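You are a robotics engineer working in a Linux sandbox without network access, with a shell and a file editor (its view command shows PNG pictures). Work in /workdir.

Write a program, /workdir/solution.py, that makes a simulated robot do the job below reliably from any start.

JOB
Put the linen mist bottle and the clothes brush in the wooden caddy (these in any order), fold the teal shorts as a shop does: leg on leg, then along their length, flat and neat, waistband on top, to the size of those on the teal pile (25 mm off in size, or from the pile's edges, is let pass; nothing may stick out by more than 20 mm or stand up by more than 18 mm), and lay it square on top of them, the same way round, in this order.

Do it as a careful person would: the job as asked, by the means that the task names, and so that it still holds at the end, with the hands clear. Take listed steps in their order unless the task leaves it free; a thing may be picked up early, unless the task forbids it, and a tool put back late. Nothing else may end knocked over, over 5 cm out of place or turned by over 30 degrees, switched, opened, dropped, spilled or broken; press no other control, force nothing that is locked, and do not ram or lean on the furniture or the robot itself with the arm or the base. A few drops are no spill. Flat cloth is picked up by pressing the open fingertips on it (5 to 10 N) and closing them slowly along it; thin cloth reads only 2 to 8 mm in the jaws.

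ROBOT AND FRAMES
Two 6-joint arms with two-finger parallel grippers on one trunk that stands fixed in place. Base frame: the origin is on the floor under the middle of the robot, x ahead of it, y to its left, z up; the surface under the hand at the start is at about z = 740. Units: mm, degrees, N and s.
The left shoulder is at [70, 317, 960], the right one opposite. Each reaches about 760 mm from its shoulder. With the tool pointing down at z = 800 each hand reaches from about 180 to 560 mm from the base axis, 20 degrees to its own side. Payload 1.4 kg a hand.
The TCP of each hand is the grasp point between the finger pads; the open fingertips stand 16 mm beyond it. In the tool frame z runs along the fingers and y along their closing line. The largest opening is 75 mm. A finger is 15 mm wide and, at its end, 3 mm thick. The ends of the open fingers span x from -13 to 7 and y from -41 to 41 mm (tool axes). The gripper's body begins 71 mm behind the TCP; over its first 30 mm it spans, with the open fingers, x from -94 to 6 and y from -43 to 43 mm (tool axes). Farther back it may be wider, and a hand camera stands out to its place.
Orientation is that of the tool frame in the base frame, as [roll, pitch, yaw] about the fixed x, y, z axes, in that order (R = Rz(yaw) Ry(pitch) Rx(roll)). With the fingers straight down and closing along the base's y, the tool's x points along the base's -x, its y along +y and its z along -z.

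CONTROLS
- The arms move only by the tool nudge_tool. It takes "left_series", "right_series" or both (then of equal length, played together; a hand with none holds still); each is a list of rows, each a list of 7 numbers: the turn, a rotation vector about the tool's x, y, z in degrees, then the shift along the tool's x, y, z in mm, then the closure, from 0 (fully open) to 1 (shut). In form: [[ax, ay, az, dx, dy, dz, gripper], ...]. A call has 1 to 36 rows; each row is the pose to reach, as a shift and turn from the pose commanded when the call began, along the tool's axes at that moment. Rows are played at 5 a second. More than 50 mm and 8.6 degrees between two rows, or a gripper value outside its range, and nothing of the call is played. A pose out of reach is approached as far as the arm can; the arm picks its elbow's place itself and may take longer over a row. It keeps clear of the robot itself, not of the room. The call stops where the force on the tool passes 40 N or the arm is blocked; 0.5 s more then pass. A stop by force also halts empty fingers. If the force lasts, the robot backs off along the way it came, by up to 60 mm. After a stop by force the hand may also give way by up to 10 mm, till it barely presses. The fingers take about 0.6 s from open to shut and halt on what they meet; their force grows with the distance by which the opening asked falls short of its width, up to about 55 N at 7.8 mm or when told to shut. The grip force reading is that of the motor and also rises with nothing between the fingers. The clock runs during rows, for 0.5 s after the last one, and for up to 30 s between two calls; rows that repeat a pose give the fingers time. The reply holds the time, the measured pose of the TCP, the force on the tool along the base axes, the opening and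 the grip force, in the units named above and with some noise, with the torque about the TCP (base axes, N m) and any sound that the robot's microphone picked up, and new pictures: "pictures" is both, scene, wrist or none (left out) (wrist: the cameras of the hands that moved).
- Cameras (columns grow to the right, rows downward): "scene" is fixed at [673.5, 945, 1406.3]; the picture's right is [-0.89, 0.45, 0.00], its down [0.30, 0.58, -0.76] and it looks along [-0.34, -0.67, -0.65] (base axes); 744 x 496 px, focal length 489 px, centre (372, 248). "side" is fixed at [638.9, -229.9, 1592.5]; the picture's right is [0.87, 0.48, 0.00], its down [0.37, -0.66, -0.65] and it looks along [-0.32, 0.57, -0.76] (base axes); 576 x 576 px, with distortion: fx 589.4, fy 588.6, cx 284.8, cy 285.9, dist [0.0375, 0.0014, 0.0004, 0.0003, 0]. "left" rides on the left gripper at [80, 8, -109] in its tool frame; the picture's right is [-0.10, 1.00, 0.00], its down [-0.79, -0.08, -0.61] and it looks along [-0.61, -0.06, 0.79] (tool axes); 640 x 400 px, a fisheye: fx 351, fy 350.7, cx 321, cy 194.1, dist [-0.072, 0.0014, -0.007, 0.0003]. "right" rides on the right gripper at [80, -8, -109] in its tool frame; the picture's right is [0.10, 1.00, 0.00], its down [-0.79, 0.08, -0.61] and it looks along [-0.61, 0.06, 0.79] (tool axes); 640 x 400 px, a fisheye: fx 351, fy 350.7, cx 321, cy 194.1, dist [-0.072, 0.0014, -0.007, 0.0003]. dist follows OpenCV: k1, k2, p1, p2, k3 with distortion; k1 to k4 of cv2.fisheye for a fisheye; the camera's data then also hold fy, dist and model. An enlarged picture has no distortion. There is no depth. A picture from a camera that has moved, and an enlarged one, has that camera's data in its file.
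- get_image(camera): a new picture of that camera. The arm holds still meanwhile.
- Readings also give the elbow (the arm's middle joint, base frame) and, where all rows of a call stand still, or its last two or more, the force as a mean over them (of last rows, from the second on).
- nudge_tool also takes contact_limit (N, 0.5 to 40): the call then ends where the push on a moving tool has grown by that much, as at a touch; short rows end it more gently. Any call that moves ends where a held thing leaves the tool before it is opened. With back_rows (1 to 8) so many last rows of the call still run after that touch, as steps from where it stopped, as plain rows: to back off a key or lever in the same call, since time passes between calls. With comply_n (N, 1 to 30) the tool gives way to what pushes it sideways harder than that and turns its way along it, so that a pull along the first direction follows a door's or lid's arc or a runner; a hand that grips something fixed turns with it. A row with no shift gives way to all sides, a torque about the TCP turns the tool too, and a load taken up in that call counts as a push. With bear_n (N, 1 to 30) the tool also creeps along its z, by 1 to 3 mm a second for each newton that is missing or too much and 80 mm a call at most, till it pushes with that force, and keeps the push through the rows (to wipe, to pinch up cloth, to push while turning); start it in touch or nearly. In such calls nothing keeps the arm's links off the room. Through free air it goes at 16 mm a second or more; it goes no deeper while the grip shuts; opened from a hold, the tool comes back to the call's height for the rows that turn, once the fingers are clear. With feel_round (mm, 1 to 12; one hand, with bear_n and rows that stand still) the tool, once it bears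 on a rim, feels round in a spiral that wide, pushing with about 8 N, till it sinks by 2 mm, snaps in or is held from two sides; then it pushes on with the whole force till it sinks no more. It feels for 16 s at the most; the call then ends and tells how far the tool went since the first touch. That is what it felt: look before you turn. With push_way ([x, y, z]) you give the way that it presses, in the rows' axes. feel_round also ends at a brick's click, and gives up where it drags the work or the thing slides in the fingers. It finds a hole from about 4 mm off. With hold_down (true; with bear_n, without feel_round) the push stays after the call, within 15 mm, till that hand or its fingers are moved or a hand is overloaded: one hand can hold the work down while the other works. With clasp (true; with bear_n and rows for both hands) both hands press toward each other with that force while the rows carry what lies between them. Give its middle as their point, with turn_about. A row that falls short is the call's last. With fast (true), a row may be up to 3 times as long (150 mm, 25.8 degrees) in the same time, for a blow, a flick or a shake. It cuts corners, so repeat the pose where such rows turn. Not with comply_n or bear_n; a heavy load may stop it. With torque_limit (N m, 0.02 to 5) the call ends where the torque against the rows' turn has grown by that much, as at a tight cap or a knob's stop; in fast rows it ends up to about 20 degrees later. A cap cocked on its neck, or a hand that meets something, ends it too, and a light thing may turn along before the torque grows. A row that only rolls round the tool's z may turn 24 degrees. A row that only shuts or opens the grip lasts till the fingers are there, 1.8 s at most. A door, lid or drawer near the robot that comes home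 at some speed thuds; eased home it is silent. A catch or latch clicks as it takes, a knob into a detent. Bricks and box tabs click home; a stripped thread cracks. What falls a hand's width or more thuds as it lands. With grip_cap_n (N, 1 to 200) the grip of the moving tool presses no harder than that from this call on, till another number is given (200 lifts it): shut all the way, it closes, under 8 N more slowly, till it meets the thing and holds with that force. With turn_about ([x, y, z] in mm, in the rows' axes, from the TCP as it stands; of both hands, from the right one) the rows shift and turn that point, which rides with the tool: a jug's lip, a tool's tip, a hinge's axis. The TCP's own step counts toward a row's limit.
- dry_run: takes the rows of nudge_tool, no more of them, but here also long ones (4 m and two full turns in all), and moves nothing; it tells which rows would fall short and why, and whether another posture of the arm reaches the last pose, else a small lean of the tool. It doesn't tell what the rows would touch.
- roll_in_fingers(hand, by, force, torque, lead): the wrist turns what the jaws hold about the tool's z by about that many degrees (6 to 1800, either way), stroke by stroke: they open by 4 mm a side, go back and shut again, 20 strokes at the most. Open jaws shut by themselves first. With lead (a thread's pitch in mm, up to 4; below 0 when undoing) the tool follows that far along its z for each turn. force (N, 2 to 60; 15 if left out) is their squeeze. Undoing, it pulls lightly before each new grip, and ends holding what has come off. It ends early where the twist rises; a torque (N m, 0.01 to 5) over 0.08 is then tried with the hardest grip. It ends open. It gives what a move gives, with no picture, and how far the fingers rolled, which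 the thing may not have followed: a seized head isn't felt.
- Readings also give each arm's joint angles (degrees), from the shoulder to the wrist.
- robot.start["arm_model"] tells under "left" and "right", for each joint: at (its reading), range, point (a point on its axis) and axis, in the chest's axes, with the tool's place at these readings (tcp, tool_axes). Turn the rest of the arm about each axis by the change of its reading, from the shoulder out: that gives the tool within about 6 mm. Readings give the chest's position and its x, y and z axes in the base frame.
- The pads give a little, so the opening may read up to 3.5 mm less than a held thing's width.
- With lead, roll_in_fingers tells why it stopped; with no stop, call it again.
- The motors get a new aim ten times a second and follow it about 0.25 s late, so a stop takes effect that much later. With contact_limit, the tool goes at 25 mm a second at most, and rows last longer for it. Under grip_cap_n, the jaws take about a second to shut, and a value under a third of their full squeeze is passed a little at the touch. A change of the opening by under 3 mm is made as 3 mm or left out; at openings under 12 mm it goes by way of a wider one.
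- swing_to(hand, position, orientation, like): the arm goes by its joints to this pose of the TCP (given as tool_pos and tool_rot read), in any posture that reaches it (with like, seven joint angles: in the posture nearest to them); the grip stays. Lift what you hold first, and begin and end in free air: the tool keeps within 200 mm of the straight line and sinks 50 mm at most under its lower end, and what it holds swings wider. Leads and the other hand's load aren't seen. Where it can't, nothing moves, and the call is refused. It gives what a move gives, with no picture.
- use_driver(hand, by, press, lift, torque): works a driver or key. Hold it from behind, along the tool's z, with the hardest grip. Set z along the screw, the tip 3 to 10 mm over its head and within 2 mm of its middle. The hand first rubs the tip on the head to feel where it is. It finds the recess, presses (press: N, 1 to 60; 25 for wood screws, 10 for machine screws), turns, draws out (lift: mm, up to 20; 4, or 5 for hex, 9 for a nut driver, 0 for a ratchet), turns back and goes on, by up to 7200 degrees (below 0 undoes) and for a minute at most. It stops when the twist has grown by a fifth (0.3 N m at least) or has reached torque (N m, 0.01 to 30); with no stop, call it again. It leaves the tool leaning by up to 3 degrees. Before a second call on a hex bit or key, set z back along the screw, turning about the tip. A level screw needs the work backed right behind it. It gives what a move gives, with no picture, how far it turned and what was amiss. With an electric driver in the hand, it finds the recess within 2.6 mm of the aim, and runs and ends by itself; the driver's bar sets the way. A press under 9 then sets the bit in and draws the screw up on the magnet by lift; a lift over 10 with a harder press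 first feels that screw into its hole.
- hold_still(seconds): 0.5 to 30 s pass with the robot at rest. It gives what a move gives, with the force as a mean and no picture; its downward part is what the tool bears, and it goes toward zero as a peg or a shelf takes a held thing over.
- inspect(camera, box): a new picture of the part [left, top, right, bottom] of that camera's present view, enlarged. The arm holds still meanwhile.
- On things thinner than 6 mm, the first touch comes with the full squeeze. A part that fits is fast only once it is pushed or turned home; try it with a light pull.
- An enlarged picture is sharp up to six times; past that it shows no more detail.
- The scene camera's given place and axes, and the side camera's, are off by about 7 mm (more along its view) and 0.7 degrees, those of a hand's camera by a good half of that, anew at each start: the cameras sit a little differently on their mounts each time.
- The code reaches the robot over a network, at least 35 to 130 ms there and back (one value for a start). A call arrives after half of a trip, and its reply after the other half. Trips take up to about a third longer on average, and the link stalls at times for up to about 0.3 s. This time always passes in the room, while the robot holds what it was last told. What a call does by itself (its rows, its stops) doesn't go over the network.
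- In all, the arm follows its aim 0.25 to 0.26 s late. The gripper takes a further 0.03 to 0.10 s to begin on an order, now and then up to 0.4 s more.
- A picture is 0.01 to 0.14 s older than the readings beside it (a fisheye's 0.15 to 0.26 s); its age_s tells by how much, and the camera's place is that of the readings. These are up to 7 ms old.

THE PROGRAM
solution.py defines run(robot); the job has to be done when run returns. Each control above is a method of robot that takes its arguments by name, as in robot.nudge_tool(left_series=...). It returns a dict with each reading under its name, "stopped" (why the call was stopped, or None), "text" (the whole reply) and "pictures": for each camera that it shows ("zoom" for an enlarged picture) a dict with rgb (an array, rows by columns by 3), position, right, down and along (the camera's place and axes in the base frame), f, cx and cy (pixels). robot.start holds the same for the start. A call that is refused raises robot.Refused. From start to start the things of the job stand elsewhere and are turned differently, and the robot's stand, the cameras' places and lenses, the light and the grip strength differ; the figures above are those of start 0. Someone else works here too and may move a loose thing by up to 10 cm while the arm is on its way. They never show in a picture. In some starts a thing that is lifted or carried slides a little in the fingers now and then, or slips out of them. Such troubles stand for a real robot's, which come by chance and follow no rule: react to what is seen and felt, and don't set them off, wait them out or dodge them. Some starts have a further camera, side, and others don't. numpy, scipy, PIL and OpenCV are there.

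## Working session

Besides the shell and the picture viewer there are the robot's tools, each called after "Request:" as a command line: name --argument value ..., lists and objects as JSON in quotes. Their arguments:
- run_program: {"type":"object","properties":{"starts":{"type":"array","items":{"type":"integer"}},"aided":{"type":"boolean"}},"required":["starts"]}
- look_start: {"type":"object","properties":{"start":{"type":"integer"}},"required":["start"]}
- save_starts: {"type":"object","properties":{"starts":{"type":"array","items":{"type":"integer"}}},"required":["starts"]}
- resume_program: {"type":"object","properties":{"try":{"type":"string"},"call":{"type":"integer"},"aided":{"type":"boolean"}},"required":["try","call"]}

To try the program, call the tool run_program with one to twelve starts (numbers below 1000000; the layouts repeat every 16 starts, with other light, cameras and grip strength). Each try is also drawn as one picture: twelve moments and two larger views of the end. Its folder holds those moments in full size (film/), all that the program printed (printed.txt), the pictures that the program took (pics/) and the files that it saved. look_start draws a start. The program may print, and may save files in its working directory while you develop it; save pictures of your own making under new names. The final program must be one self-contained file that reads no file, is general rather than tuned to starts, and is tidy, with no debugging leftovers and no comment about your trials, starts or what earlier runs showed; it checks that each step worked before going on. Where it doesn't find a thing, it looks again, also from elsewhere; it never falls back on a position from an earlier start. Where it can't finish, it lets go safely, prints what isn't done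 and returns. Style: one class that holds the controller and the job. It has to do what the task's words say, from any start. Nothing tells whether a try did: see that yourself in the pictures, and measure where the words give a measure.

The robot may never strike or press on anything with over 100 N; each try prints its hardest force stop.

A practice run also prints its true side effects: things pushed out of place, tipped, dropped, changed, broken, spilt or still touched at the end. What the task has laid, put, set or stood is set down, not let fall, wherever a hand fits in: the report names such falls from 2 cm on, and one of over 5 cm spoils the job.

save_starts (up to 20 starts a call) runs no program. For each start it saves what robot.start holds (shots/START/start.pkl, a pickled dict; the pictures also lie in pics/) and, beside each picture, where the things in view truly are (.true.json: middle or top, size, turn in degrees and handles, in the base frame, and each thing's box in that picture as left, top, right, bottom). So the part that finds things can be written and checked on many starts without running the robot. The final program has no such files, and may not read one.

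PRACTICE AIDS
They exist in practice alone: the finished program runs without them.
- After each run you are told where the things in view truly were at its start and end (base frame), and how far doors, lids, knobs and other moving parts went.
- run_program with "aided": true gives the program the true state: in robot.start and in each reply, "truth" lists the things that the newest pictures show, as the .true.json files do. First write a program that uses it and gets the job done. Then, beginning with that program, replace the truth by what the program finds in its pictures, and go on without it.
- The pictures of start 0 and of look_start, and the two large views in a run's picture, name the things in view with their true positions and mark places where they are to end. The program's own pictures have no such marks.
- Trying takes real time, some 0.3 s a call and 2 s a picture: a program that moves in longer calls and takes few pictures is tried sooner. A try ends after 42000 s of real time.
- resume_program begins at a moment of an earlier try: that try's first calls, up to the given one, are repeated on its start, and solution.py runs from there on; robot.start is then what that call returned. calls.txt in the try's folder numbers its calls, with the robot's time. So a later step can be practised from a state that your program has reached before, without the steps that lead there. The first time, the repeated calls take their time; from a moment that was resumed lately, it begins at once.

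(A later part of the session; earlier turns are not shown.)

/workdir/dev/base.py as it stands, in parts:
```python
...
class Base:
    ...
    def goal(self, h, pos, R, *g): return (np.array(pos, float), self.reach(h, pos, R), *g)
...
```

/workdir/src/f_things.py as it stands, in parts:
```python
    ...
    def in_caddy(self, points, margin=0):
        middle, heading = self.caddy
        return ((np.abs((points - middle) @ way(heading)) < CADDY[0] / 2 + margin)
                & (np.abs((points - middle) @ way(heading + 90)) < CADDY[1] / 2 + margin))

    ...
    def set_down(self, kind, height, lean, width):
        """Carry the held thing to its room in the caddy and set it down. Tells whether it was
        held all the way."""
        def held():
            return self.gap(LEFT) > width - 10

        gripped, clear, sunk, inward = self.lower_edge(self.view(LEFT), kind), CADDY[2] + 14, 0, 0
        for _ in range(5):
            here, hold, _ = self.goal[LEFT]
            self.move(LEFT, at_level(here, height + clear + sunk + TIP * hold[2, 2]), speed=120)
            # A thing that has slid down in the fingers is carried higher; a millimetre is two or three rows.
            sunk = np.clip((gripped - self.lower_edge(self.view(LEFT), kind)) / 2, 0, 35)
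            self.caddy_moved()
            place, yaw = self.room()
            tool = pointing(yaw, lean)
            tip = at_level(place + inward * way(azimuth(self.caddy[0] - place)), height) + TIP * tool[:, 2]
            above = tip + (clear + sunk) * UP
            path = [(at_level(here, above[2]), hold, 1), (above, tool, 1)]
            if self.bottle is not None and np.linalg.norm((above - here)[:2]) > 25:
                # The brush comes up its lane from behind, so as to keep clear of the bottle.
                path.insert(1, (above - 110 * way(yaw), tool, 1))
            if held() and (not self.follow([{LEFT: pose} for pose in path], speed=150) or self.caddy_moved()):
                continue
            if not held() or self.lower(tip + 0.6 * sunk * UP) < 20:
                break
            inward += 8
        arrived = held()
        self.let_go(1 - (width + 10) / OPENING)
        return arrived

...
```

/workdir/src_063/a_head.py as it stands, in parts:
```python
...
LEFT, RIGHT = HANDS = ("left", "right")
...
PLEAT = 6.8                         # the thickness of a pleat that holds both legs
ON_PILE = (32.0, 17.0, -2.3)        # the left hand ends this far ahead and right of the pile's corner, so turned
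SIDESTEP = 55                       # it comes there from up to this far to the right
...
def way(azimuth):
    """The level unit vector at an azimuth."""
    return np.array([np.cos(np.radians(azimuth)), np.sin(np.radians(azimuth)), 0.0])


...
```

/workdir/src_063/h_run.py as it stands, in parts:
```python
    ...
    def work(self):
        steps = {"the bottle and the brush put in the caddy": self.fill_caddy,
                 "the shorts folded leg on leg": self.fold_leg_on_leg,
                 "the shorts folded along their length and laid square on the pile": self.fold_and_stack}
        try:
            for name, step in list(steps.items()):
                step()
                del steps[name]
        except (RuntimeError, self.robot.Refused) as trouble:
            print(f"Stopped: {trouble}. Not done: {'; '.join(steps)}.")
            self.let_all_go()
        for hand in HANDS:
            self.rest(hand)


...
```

View /workdir/dev/m2.png

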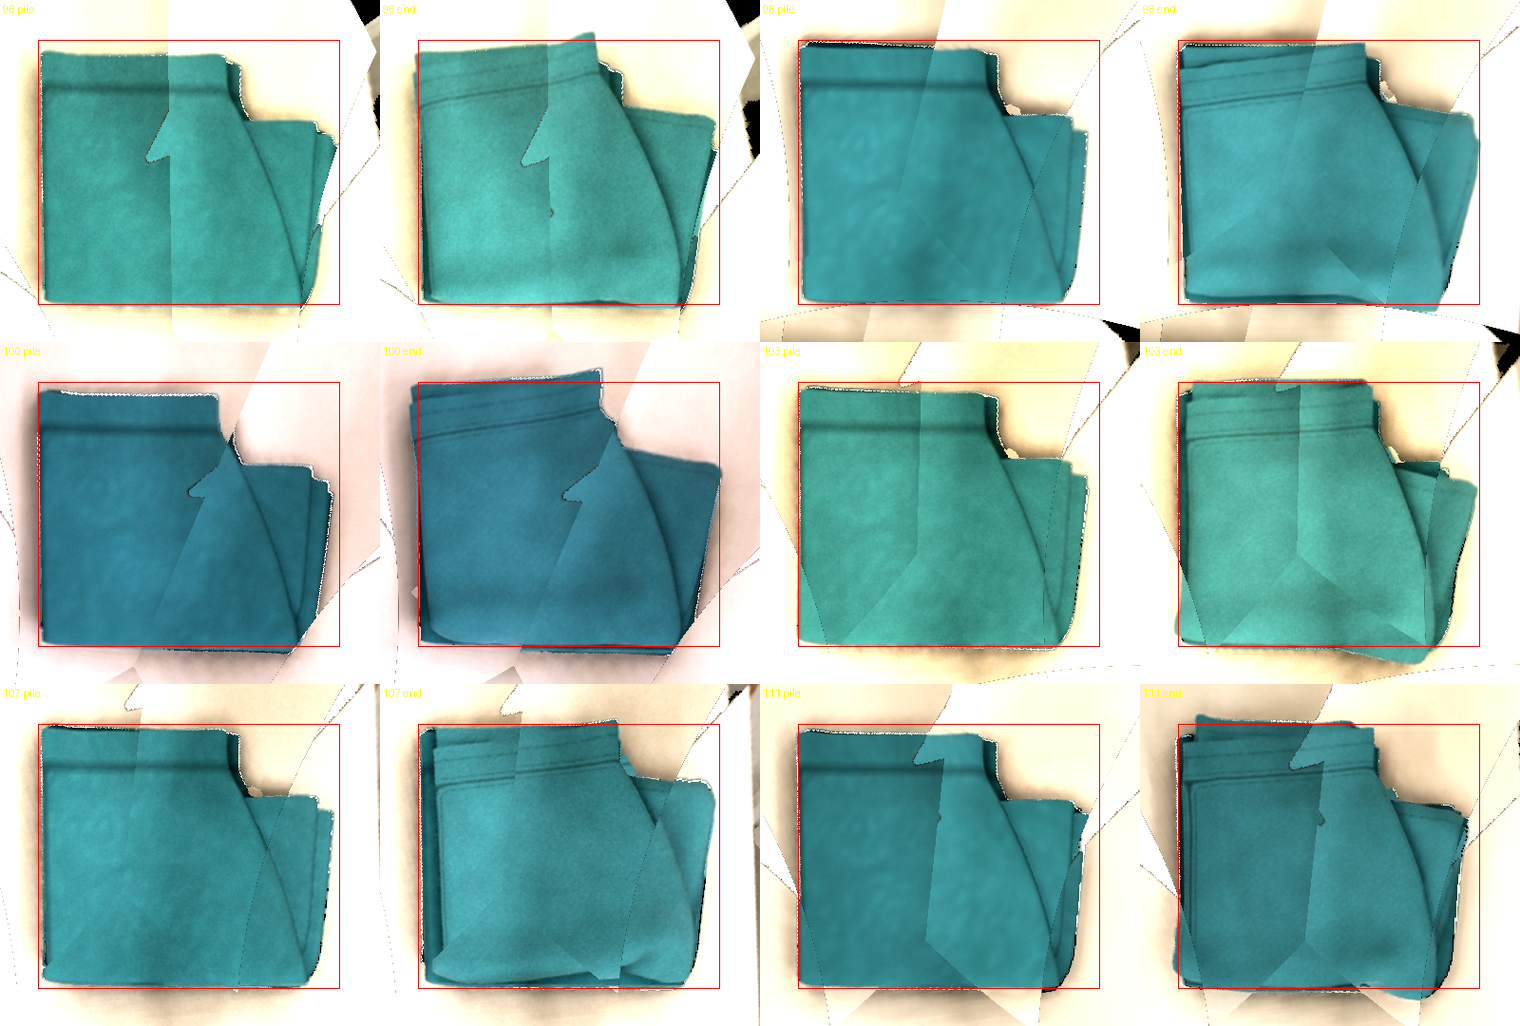

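```bash
cd /workdir && python3 - <<'EOF'
def sub(path, old, new):
    s = open(path).read()
    assert s.count(old) == 1, (path, old, s.count(old))
    open(path, 'w').write(s.replace(old, new))
sub('src/a_head.py','ON_PILE = (32.0, 17.0, -2.3) ','ON_PILE = (33.0, 15.0, -2.3) ')
sub('src/h_run.py','except (RuntimeError, self.robot.Refused) as trouble:','except Exception as trouble:    # whatever it is, the hands have to let go')
f='src/f_things.py'
sub(f,'''set it down. Tells whether it was
        held all the way."""''','''set it down. Tells whether it left
        the fingers there."""''')
sub(f,'arrived = held()','arrived = self.in_caddy(self.goal[LEFT][0])')
EOF
cat src/[a-h]_*.py > solution.py && python3 -m py_compile solution.py && awk 'length>120{print FNR": "length}' solution.py; sed -n 1,52p solution.py; sed -n '/def lower_edge/,/def stow/p' solution.py; rm -rf src_065; cp -r src src_065
```

```text
"""Put the bottle and the brush in the caddy, fold the teal shorts and lay them on the teal pile.

Units are mm, degrees and N, in the base frame. A hand's pose is the place of its fingertips
and its tool axes, corrected by a calibration that the program makes from its own pictures.
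"""
import itertools

import cv2
import numpy as np
from scipy import ndimage
from scipy.spatial import cKDTree
from scipy.spatial.transform import Rotation

LEFT, RIGHT = HANDS = ("left", "right")
UP = np.array([0.0, 0.0, 1.0])
TABLE = 740.0
CLOTH = TABLE + 4       # height of the edge of cloth that lies flat
TIP = 16.0              # from the grasp point to the fingertips
OPENING = 75.0
JOINTS = [0, 1, 3, 4, 5, 6]
CELL = 2.0              # the table top is mapped in cells of this size
GRID = np.moveaxis(np.mgrid[180:840:CELL, -700:700:CELL], 0, -1)

BOTTLE, SHOULDER = 40.0, 78.0       # the bottle's diameter and the height of its shoulder
BRUSH = (90.0, 36.0, 28.0)
CADDY = (150.0, 130.0, 35.0)
CADDY_WALL = 8.0
FOLDED = (278.0, 317.0)             # length and width of folded shorts
CROSS_FOLD = {LEFT: 255.0, RIGHT: 274.0}    # the hands take it this far below the waist's edge
PLEAT = 6.8                         # the thickness of a pleat that holds both legs
ON_PILE = (33.0, 15.0, -2.3)        # the left hand ends this far ahead and right of the pile's corner, so turned
SIDESTEP = 55                       # it comes there from up to this far to the right
# Where folded shorts bulge: this far from the cross fold, and this far from the centre fold.
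CREASES = ([(16, across) for across in range(265, 0, -40)] + [(52, across) for across in range(25, 260, 44)]
           + [(85, 253), (118, 245), (150, 233), (185, 215), (220, 195), (255, 187)]
           + [(along, 20) for along in range(250, 60, -40)])

# An arm's calibration: six joint offsets, the sag of shoulder, elbow and wrist per N m of
# weight, the turn and shift of the hand camera on its mount, and a shift of the whole arm.
USUAL = np.r_[np.zeros(6), 0.07, 0.0, 1.0, np.zeros(9)]
SPREAD = np.r_[0.7, 0.8, 1.4, 2.5, 1.8, 3.0, 0.05, 0.1, 0.3, [0.3] * 3, [4.0] * 3, [20.0] * 3]

# Where the hands look from: fingertips, yaw and forward swing.
REST = {LEFT: ((260, 470, 1000), 10, 0), RIGHT: ((290, -380, 1000), 0, 0)}
WATCH = ((390, 120, 980), 65, 38)       # from here the right hand keeps the caddy in sight
SURVEY = {LEFT: [REST[LEFT], ((270, 230, 980), 0, 0), ((400, 230, 1000), 0, 15), ((420, 290, 960), -90, 0),
                 ((360, 20, 930), 60, 0), ((470, 120, 860), -60, 0)],
          RIGHT: [((420, -170, 960), 90, 0), ((370, -80, 1000), 10, 15), ((270, -30, 980), 0, 0),
                  ((450, 0, 860), -30, 0), ((330, 80, 900), 70, 0), WATCH]}
OVER_SHORTS = {LEFT: SURVEY[LEFT][1:3], RIGHT: SURVEY[RIGHT][:3]}
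OVER_PILE = {RIGHT: [REST[RIGHT], ((450, -280, 960), -80, 0), ((400, -450, 960), 70, 0)]}
ALL_OVER = {LEFT: SURVEY[LEFT], RIGHT: SURVEY[RIGHT] + OVER_PILE[RIGHT] + [((330, -600, 1000), -20, 10)]}
    def lower_edge(self, view, kind):
        """The row of a view at which the held thing's colour ends, below the fingertips."""
        column, row = self.project(view, self.pose(LEFT)[0]).astype(int)
        rows = self.colours(view)[kind][0][:, column - 20:column + 20].mean(1) > 0.3
        starts = np.flatnonzero(np.diff(ndimage.binary_closing(rows, iterations=8).astype(int)) > 0)
        return max(starts[starts < row + 60], default=0)

    def set_down(self, kind, height, lean, width):
        """Carry the held thing to its room in the caddy and set it down. Tells whether it left
        the fingers there."""
        def held():
            return self.gap(LEFT) > width - 10

        gripped, clear, sunk, inward = self.lower_edge(self.view(LEFT), kind), CADDY[2] + 14, 0, 0
        for _ in range(5):
            here, hold, _ = self.goal[LEFT]
            self.move(LEFT, at_level(here, height + clear + sunk + TIP * hold[2, 2]), speed=120)
            # A thing that has slid down in the fingers is carried higher; a millimetre is two or three rows.
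            sunk = np.clip((gripped - self.lower_edge(self.view(LEFT), kind)) / 2, 0, 35)
            self.caddy_moved()
            place, yaw = self.room()
            tool = pointing(yaw, lean)
            tip = at_level(place + inward * way(azimuth(self.caddy[0] - place)), height) + TIP * tool[:, 2]
            above = tip + (clear + sunk) * UP
            path = [(at_level(here, above[2]), hold, 1), (above, tool, 1)]
            if self.bottle is not None and np.linalg.norm((above - here)[:2]) > 25:
                # The brush comes up its lane from behind, so as to keep clear of the bottle.
                path.insert(1, (above - 110 * way(yaw), tool, 1))
            if held() and (not self.follow([{LEFT: pose} for pose in path], speed=150) or self.caddy_moved()):
                continue
            if not held() or self.lower(tip + 0.6 * sunk * UP) < 20:
                break
            inward += 8
        arrived = self.in_caddy(self.goal[LEFT][0])
        self.let_go(1 - (width + 10) / OPENING)
        return arrived

    def stow(self, thing, kind, find, height, width):
```

Request:
run_program --starts '[144,145,146,147,148,150,151,153,155,157,158,159]'

```text
start 144: the program ran to its end; ended at 416 s after 297 calls; force stops 0; side effects: none; picture: runs/065_start144/film.png
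truly, at the start (base frame, mm): linen mist bottle middle [353.0, 447.0, 799.0], turned -89.0 degrees; wooden caddy top [592.0, 499.0, 746.0], turned -76.0 degrees; clothes brush middle [378.0, 565.0, 754.0], turned -31.0 degrees; teal shorts middle [458.0, 100.0, 743.0], its own corners (two of the hem, then the upper outer ends) [[220.0, 417.0, 746.0], [220.0, -217.0, 746.0], [700.0, -98.0, 747.0], [699.0, 295.0, 751.0]], the middle of its top edge [700.0, 100.0, 742.0], 100% lying open
truly, at the end (base frame, mm): linen mist bottle middle [613.0, 527.0, 805.0], turned -92.0 degrees; wooden caddy top [592.0, 498.0, 746.0], turned -75.0 degrees; clothes brush middle [588.0, 466.0, 760.0], turned 13.0 degrees; teal shorts middle [544.0, -386.0, 780.0], its own corners (two of the hem, then the upper outer ends) [[588.0, -570.0, 772.0], [569.0, -565.0, 774.0], [682.0, -463.0, 792.0], [687.0, -456.0, 777.0]], the middle of its top edge [705.0, -269.0, 779.0], 30% lying open; folded teal shorts middle [556.0, -411.0, 764.0], turned -100.0 degrees; folded teal shorts middle [550.0, -414.0, 748.0], turned -102.0 degrees; wooden caddy middle [592.0, 498.0, 757.0], turned -75.0 degrees

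start 145: the program ran to its end; ended at 410 s after 284 calls; force stops 0; side effects: none; picture: runs/065_start145/film.png
truly, at the start (base frame, mm): linen mist bottle middle [310.0, 467.0, 799.0], turned -114.0 degrees; wooden caddy top [531.0, 526.0, 746.0], turned -54.0 degrees; clothes brush middle [329.0, 539.0, 754.0], turned -16.0 degrees; teal shorts middle [458.0, 100.0, 743.0], its own corners (two of the hem, then the upper outer ends) [[220.0, 417.0, 746.0], [220.0, -217.0, 746.0], [700.0, -98.0, 747.0], [699.0, 295.0, 751.0]], the middle of its top edge [700.0, 100.0, 742.0], 100% lying open; wooden caddy middle [531.0, 526.0, 757.0], turned -54.0 degrees
truly, at the end (base frame, mm): linen mist bottle middle [543.0, 568.0, 805.0], turned -117.0 degrees; wooden caddy top [531.0, 526.0, 746.0], turned -54.0 degrees; clothes brush middle [543.0, 501.0, 760.0], turned 36.0 degrees; teal shorts middle [450.0, -403.0, 780.0], its own corners (two of the hem, then the upper outer ends) [[530.0, -568.0, 772.0], [519.0, -567.0, 773.0], [604.0, -440.0, 791.0], [608.0, -431.0, 776.0]], the middle of its top edge [572.0, -247.0, 778.0], 30% lying open; folded teal shorts middle [463.0, -418.0, 764.0], turned -80.0 degrees; folded teal shorts middle [460.0, -425.0, 748.0], turned -83.0 degrees; wooden caddy middle [531.0, 526.0, 757.0], turned -54.0 degrees

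start 146: the program ran to its end; ended at 432 s after 286 calls; force stops 0; side effects: none; picture: runs/065_start146/film.png
truly, at the start (base frame, mm): linen mist bottle middle [288.0, 453.0, 799.0], turned -79.0 degrees; wooden caddy top [581.0, 505.0, 746.0], turned -92.0 degrees; clothes brush middle [392.0, 534.0, 754.0], turned 22.0 degrees; teal shorts middle [458.0, 100.0, 743.0], its own corners (two of the hem, then the upper outer ends) [[220.0, 417.0, 746.0], [220.0, -217.0, 746.0], [700.0, -98.0, 747.0], [699.0, 295.0, 751.0]], the middle of its top edge [700.0, 100.0, 742.0], 100% lying open; wooden caddy middle [581.0, 505.0, 757.0], turned -92.0 degrees
truly, at the end (base frame, mm): linen mist bottle middle [618.0, 528.0, 805.0], turned -60.0 degrees; wooden caddy top [581.0, 505.0, 746.0], turned -92.0 degrees; clothes brush middle [583.0, 479.0, 760.0], turned -3.0 degrees; teal shorts middle [397.0, -391.0, 781.0], its own corners (two of the hem, then the upper outer ends) [[470.0, -565.0, 770.0], [446.0, -574.0, 767.0], [548.0, -420.0, 801.0], [552.0, -421.0, 778.0]], the middle of its top edge [523.0, -234.0, 777.0], 31% lying open; folded teal shorts middle [404.0, -413.0, 764.0], turned -85.0 degrees; folded teal shorts middle [399.0, -423.0, 748.0], turned -87.0 degrees; wooden caddy middle [581.0, 505.0, 757.0], turned -92.0 degrees

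start 147: the program ran to its end; ended at 409 s after 284 calls; force stops 0; side effects: none; picture: runs/065_start147/film.png
truly, at the start (base frame, mm): linen mist bottle middle [280.0, 467.0, 799.0], turned -96.0 degrees; wooden caddy top [535.0, 512.0, 746.0], turned -124.0 degrees; clothes brush middle [284.0, 559.0, 754.0], turned 7.0 degrees; teal shorts middle [458.0, 100.0, 743.0], its own corners (two of the hem, then the upper outer ends) [[220.0, 417.0, 746.0], [220.0, -217.0, 746.0], [700.0, -98.0, 747.0], [699.0, 295.0, 751.0]], the middle of its top edge [700.0, 100.0, 742.0], 100% lying open; wooden caddy middle [535.0, 512.0, 757.0], turned -124.0 degrees
truly, at the end (base frame, mm): linen mist bottle middle [520.0, 554.0, 805.0], turned -104.0 degrees; wooden caddy top [536.0, 511.0, 746.0], turned -124.0 degrees; clothes brush middle [565.0, 486.0, 760.0], turned 57.0 degrees; teal shorts middle [563.0, -398.0, 781.0], its own corners (two of the hem, then the upper outer ends) [[659.0, -556.0, 774.0], [640.0, -557.0, 774.0], [720.0, -442.0, 790.0], [712.0, -438.0, 775.0]], the middle of its top edge [690.0, -250.0, 776.0], 30% lying open; wooden caddy middle [536.0, 511.0, 757.0], turned -124.0 degrees; folded teal shorts middle [581.0, -428.0, 764.0], turned -83.0 degrees; folded teal shorts middle [577.0, -437.0, 748.0], turned -86.0 degrees

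start 148: the program ran to its end; ended at 406 s after 284 calls; force stops 0; side effects: none; picture: runs/065_start148/film.png
truly, at the start (base frame, mm): linen mist bottle middle [400.0, 465.0, 799.0], turned -82.0 degrees; wooden caddy top [556.0, 512.0, 746.0], turned -114.0 degrees; clothes brush middle [377.0, 578.0, 754.0], turned 20.0 degrees; teal shorts middle [458.0, 100.0, 743.0], its own corners (two of the hem, then the upper outer ends) [[220.0, 417.0, 746.0], [220.0, -217.0, 746.0], [700.0, -98.0, 747.0], [699.0, 295.0, 751.0]], the middle of its top edge [700.0, 100.0, 742.0], 100% lying open; wooden caddy middle [556.0, 512.0, 757.0], turned -114.0 degrees
truly, at the end (base frame, mm): linen mist bottle middle [598.0, 522.0, 805.0], turned -84.0 degrees; wooden caddy top [555.0, 510.0, 746.0], turned -113.0 degrees; clothes brush middle [536.0, 486.0, 760.0], turned -23.0 degrees; teal shorts middle [548.0, -367.0, 780.0], its own corners (two of the hem, then the upper outer ends) [[651.0, -515.0, 773.0], [637.0, -522.0, 773.0], [709.0, -389.0, 791.0], [712.0, -379.0, 774.0]], the middle of its top edge [661.0, -201.0, 777.0], 30% lying open; folded teal shorts middle [560.0, -382.0, 764.0], turned -76.0 degrees; folded teal shorts middle [556.0, -387.0, 748.0], turned -78.0 degrees; wooden caddy middle [555.0, 510.0, 757.0], turned -113.0 degrees

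start 150: the program ran to its end; ended at 433 s after 284 calls; force stops 0; side effects: none; picture: runs/065_start150/film.png
truly, at the start (base frame, mm): linen mist bottle middle [367.0, 472.0, 799.0], turned -84.0 degrees; wooden caddy top [576.0, 516.0, 746.0], turned -61.0 degrees; clothes brush middle [351.0, 554.0, 754.0], turned -26.0 degrees; teal shorts middle [458.0, 100.0, 743.0], its own corners (two of the hem, then the upper outer ends) [[220.0, 417.0, 746.0], [220.0, -217.0, 746.0], [700.0, -98.0, 747.0], [699.0, 295.0, 751.0]], the middle of its top edge [700.0, 100.0, 742.0], 100% lying open
truly, at the end (base frame, mm): linen mist bottle middle [592.0, 558.0, 805.0], turned -88.0 degrees; wooden caddy top [577.0, 515.0, 746.0], turned -61.0 degrees; clothes brush middle [586.0, 486.0, 760.0], turned 31.0 degrees; teal shorts middle [526.0, -378.0, 781.0], its own corners (two of the hem, then the upper outer ends) [[590.0, -543.0, 776.0], [586.0, -545.0, 773.0], [679.0, -434.0, 788.0], [680.0, -415.0, 777.0]], the middle of its top edge [661.0, -239.0, 785.0], 29% lying open; folded teal shorts middle [537.0, -400.0, 764.0], turned -88.0 degrees; folded teal shorts middle [531.0, -414.0, 748.0], turned -91.0 degrees; wooden caddy middle [577.0, 515.0, 757.0], turned -61.0 degrees

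start 151: the program ran to its end; ended at 407 s after 284 calls; force stops 0; side effects: none; picture: runs/065_start151/film.png
truly, at the start (base frame, mm): linen mist bottle middle [301.0, 455.0, 799.0], turned -109.0 degrees; wooden caddy top [526.0, 516.0, 746.0], turned -63.0 degrees; clothes brush middle [266.0, 544.0, 754.0], turned -46.0 degrees; teal shorts middle [458.0, 100.0, 743.0], its own corners (two of the hem, then the upper outer ends) [[220.0, 417.0, 746.0], [220.0, -217.0, 746.0], [700.0, -98.0, 747.0], [699.0, 295.0, 751.0]], the middle of its top edge [700.0, 100.0, 742.0], 100% lying open; wooden caddy middle [526.0, 516.0, 757.0], turned -63.0 degrees
truly, at the end (base frame, mm): linen mist bottle middle [544.0, 555.0, 805.0], turned -113.0 degrees; wooden caddy top [527.0, 513.0, 746.0], turned -62.0 degrees; clothes brush middle [531.0, 484.0, 760.0], turned 27.0 degrees; teal shorts middle [421.0, -382.0, 780.0], its own corners (two of the hem, then the upper outer ends) [[440.0, -569.0, 774.0], [422.0, -562.0, 768.0], [553.0, -469.0, 791.0], [557.0, -467.0, 777.0]], the middle of its top edge [592.0, -279.0, 777.0], 30% lying open; folded teal shorts middle [429.0, -400.0, 764.0], turned -99.0 degrees; folded teal shorts middle [423.0, -404.0, 748.0], turned -102.0 degrees; wooden caddy middle [527.0, 513.0, 757.0], turned -62.0 degrees

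start 153: the program ran to its end; ended at 395 s after 285 calls; force stops 0; side effects: none; picture: runs/065_start153/film.png
truly, at the start (base frame, mm): linen mist bottle middle [380.0, 464.0, 799.0], turned -88.0 degrees; wooden caddy top [541.0, 495.0, 746.0], turned -97.0 degrees; clothes brush middle [281.0, 529.0, 754.0], turned -15.0 degrees; teal shorts middle [458.0, 100.0, 743.0], its own corners (two of the hem, then the upper outer ends) [[220.0, 417.0, 746.0], [220.0, -217.0, 746.0], [700.0, -98.0, 747.0], [699.0, 295.0, 751.0]], the middle of its top edge [700.0, 100.0, 742.0], 100% lying open; wooden caddy middle [541.0, 495.0, 757.0], turned -97.0 degrees
truly, at the end (base frame, mm): linen mist bottle middle [580.0, 518.0, 805.0], turned -92.0 degrees; wooden caddy top [540.0, 494.0, 746.0], turned -97.0 degrees; clothes brush middle [530.0, 468.0, 760.0], turned -5.0 degrees; teal shorts middle [442.0, -391.0, 781.0], its own corners (two of the hem, then the upper outer ends) [[548.0, -541.0, 775.0], [542.0, -540.0, 773.0], [592.0, -430.0, 786.0], [594.0, -401.0, 776.0]], the middle of its top edge [555.0, -244.0, 786.0], 29% lying open; folded teal shorts middle [457.0, -409.0, 764.0], turned -78.0 degrees; folded teal shorts middle [455.0, -415.0, 748.0], turned -81.0 degrees; wooden caddy middle [540.0, 494.0, 757.0], turned -97.0 degrees

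start 155: the program ran to its end; ended at 420 s after 302 calls; force stops 0; side effects: none; picture: runs/065_start155/film.png
truly, at the start (base frame, mm): linen mist bottle middle [393.0, 449.0, 799.0], turned -67.0 degrees; wooden caddy top [559.0, 512.0, 746.0], turned -94.0 degrees; clothes brush middle [393.0, 604.0, 754.0], turned 18.0 degrees; teal shorts middle [458.0, 100.0, 743.0], its own corners (two of the hem, then the upper outer ends) [[220.0, 417.0, 746.0], [220.0, -217.0, 746.0], [700.0, -98.0, 747.0], [699.0, 295.0, 751.0]], the middle of its top edge [700.0, 100.0, 742.0], 100% lying open; wooden caddy middle [559.0, 512.0, 757.0], turned -94.0 degrees
truly, at the end (base frame, mm): linen mist bottle middle [599.0, 536.0, 805.0], turned -68.0 degrees; wooden caddy top [559.0, 512.0, 746.0], turned -94.0 degrees; clothes brush middle [552.0, 485.0, 760.0], turned -2.0 degrees; teal shorts middle [413.0, -421.0, 781.0], its own corners (two of the hem, then the upper outer ends) [[469.0, -597.0, 773.0], [447.0, -598.0, 769.0], [551.0, -484.0, 789.0], [556.0, -487.0, 777.0]], the middle of its top edge [557.0, -296.0, 778.0], 29% lying open; folded teal shorts middle [428.0, -436.0, 764.0], turned -91.0 degrees; folded teal shorts middle [420.0, -448.0, 748.0], turned -94.0 degrees; wooden caddy middle [559.0, 512.0, 757.0], turned -94.0 degrees

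start 157: the program ran to its end; ended at 403 s after 284 calls; force stops 0; side effects: none; picture: runs/065_start157/film.png
truly, at the start (base frame, mm): linen mist bottle middle [261.0, 470.0, 799.0], turned -123.0 degrees; wooden caddy top [535.0, 484.0, 746.0], turned -84.0 degrees; clothes brush middle [367.0, 457.0, 754.0], turned -45.0 degrees; teal shorts middle [458.0, 100.0, 743.0], its own corners (two of the hem, then the upper outer ends) [[220.0, 417.0, 746.0], [220.0, -217.0, 746.0], [700.0, -98.0, 747.0], [699.0, 295.0, 751.0]], the middle of its top edge [700.0, 100.0, 742.0], 100% lying open; wooden caddy middle [535.0, 484.0, 757.0], turned -84.0 degrees
truly, at the end (base frame, mm): linen mist bottle middle [566.0, 515.0, 805.0], turned -140.0 degrees; wooden caddy top [535.0, 482.0, 746.0], turned -83.0 degrees; clothes brush middle [535.0, 454.0, 760.0], turned 7.0 degrees; teal shorts middle [512.0, -393.0, 781.0], its own corners (two of the hem, then the upper outer ends) [[583.0, -565.0, 772.0], [569.0, -558.0, 773.0], [661.0, -443.0, 789.0], [667.0, -435.0, 777.0]], the middle of its top edge [647.0, -248.0, 779.0], 30% lying open; folded teal shorts middle [528.0, -407.0, 764.0], turned -86.0 degrees; folded teal shorts middle [523.0, -418.0, 748.0], turned -88.0 degrees; wooden caddy middle [535.0, 482.0, 757.0], turned -83.0 degrees

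start 158: the program ran to its end; ended at 398 s after 284 calls; force stops 0; side effects: none; picture: runs/065_start158/film.png
truly, at the start (base frame, mm): linen mist bottle middle [365.0, 466.0, 799.0], turned -116.0 degrees; wooden caddy top [563.0, 515.0, 746.0], turned -88.0 degrees; clothes brush middle [352.0, 582.0, 754.0], turned 23.0 degrees; teal shorts middle [458.0, 100.0, 743.0], its own corners (two of the hem, then the upper outer ends) [[220.0, 417.0, 746.0], [220.0, -217.0, 746.0], [700.0, -98.0, 747.0], [699.0, 295.0, 751.0]], the middle of its top edge [700.0, 100.0, 742.0], 100% lying open
truly, at the end (base frame, mm): linen mist bottle middle [593.0, 537.0, 805.0], turned -117.0 degrees; wooden caddy top [563.0, 513.0, 746.0], turned -88.0 degrees; clothes brush middle [558.0, 483.0, 760.0], turned 4.0 degrees; teal shorts middle [563.0, -372.0, 781.0], its own corners (two of the hem, then the upper outer ends) [[569.0, -548.0, 780.0], [550.0, -547.0, 774.0], [690.0, -474.0, 789.0], [693.0, -468.0, 774.0]], the middle of its top edge [747.0, -289.0, 778.0], 30% lying open; folded teal shorts middle [564.0, -398.0, 764.0], turned -108.0 degrees; folded teal shorts middle [564.0, -397.0, 748.0], turned -110.0 degrees; wooden caddy middle [563.0, 513.0, 757.0], turned -88.0 degrees

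start 159: the program ran to its end; ended at 405 s after 289 calls; force stops 0; side effects: none; picture: runs/065_start159/film.png
truly, at the start (base frame, mm): linen mist bottle middle [345.0, 469.0, 799.0], turned -97.0 degrees; wooden caddy top [517.0, 520.0, 746.0], turned -114.0 degrees; clothes brush middle [351.0, 569.0, 754.0], turned -3.0 degrees; teal shorts middle [458.0, 100.0, 743.0], its own corners (two of the hem, then the upper outer ends) [[220.0, 417.0, 746.0], [220.0, -217.0, 746.0], [700.0, -98.0, 747.0], [699.0, 295.0, 751.0]], the middle of its top edge [700.0, 100.0, 742.0], 100% lying open; wooden caddy middle [517.0, 520.0, 757.0], turned -114.0 degrees
truly, at the end (base frame, mm): linen mist bottle middle [560.0, 529.0, 805.0], turned -102.0 degrees; wooden caddy top [515.0, 516.0, 746.0], turned -113.0 degrees; clothes brush middle [496.0, 489.0, 760.0], turned -29.0 degrees; teal shorts middle [473.0, -363.0, 780.0], its own corners (two of the hem, then the upper outer ends) [[526.0, -542.0, 774.0], [508.0, -538.0, 774.0], [617.0, -426.0, 795.0], [625.0, -427.0, 777.0]], the middle of its top edge [631.0, -241.0, 776.0], 30% lying open; folded teal shorts middle [479.0, -392.0, 764.0], turned -93.0 degrees; folded teal shorts middle [470.0, -401.0, 748.0], turned -95.0 degrees; wooden caddy middle [515.0, 516.0, 757.0], turned -113.0 degrees
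```

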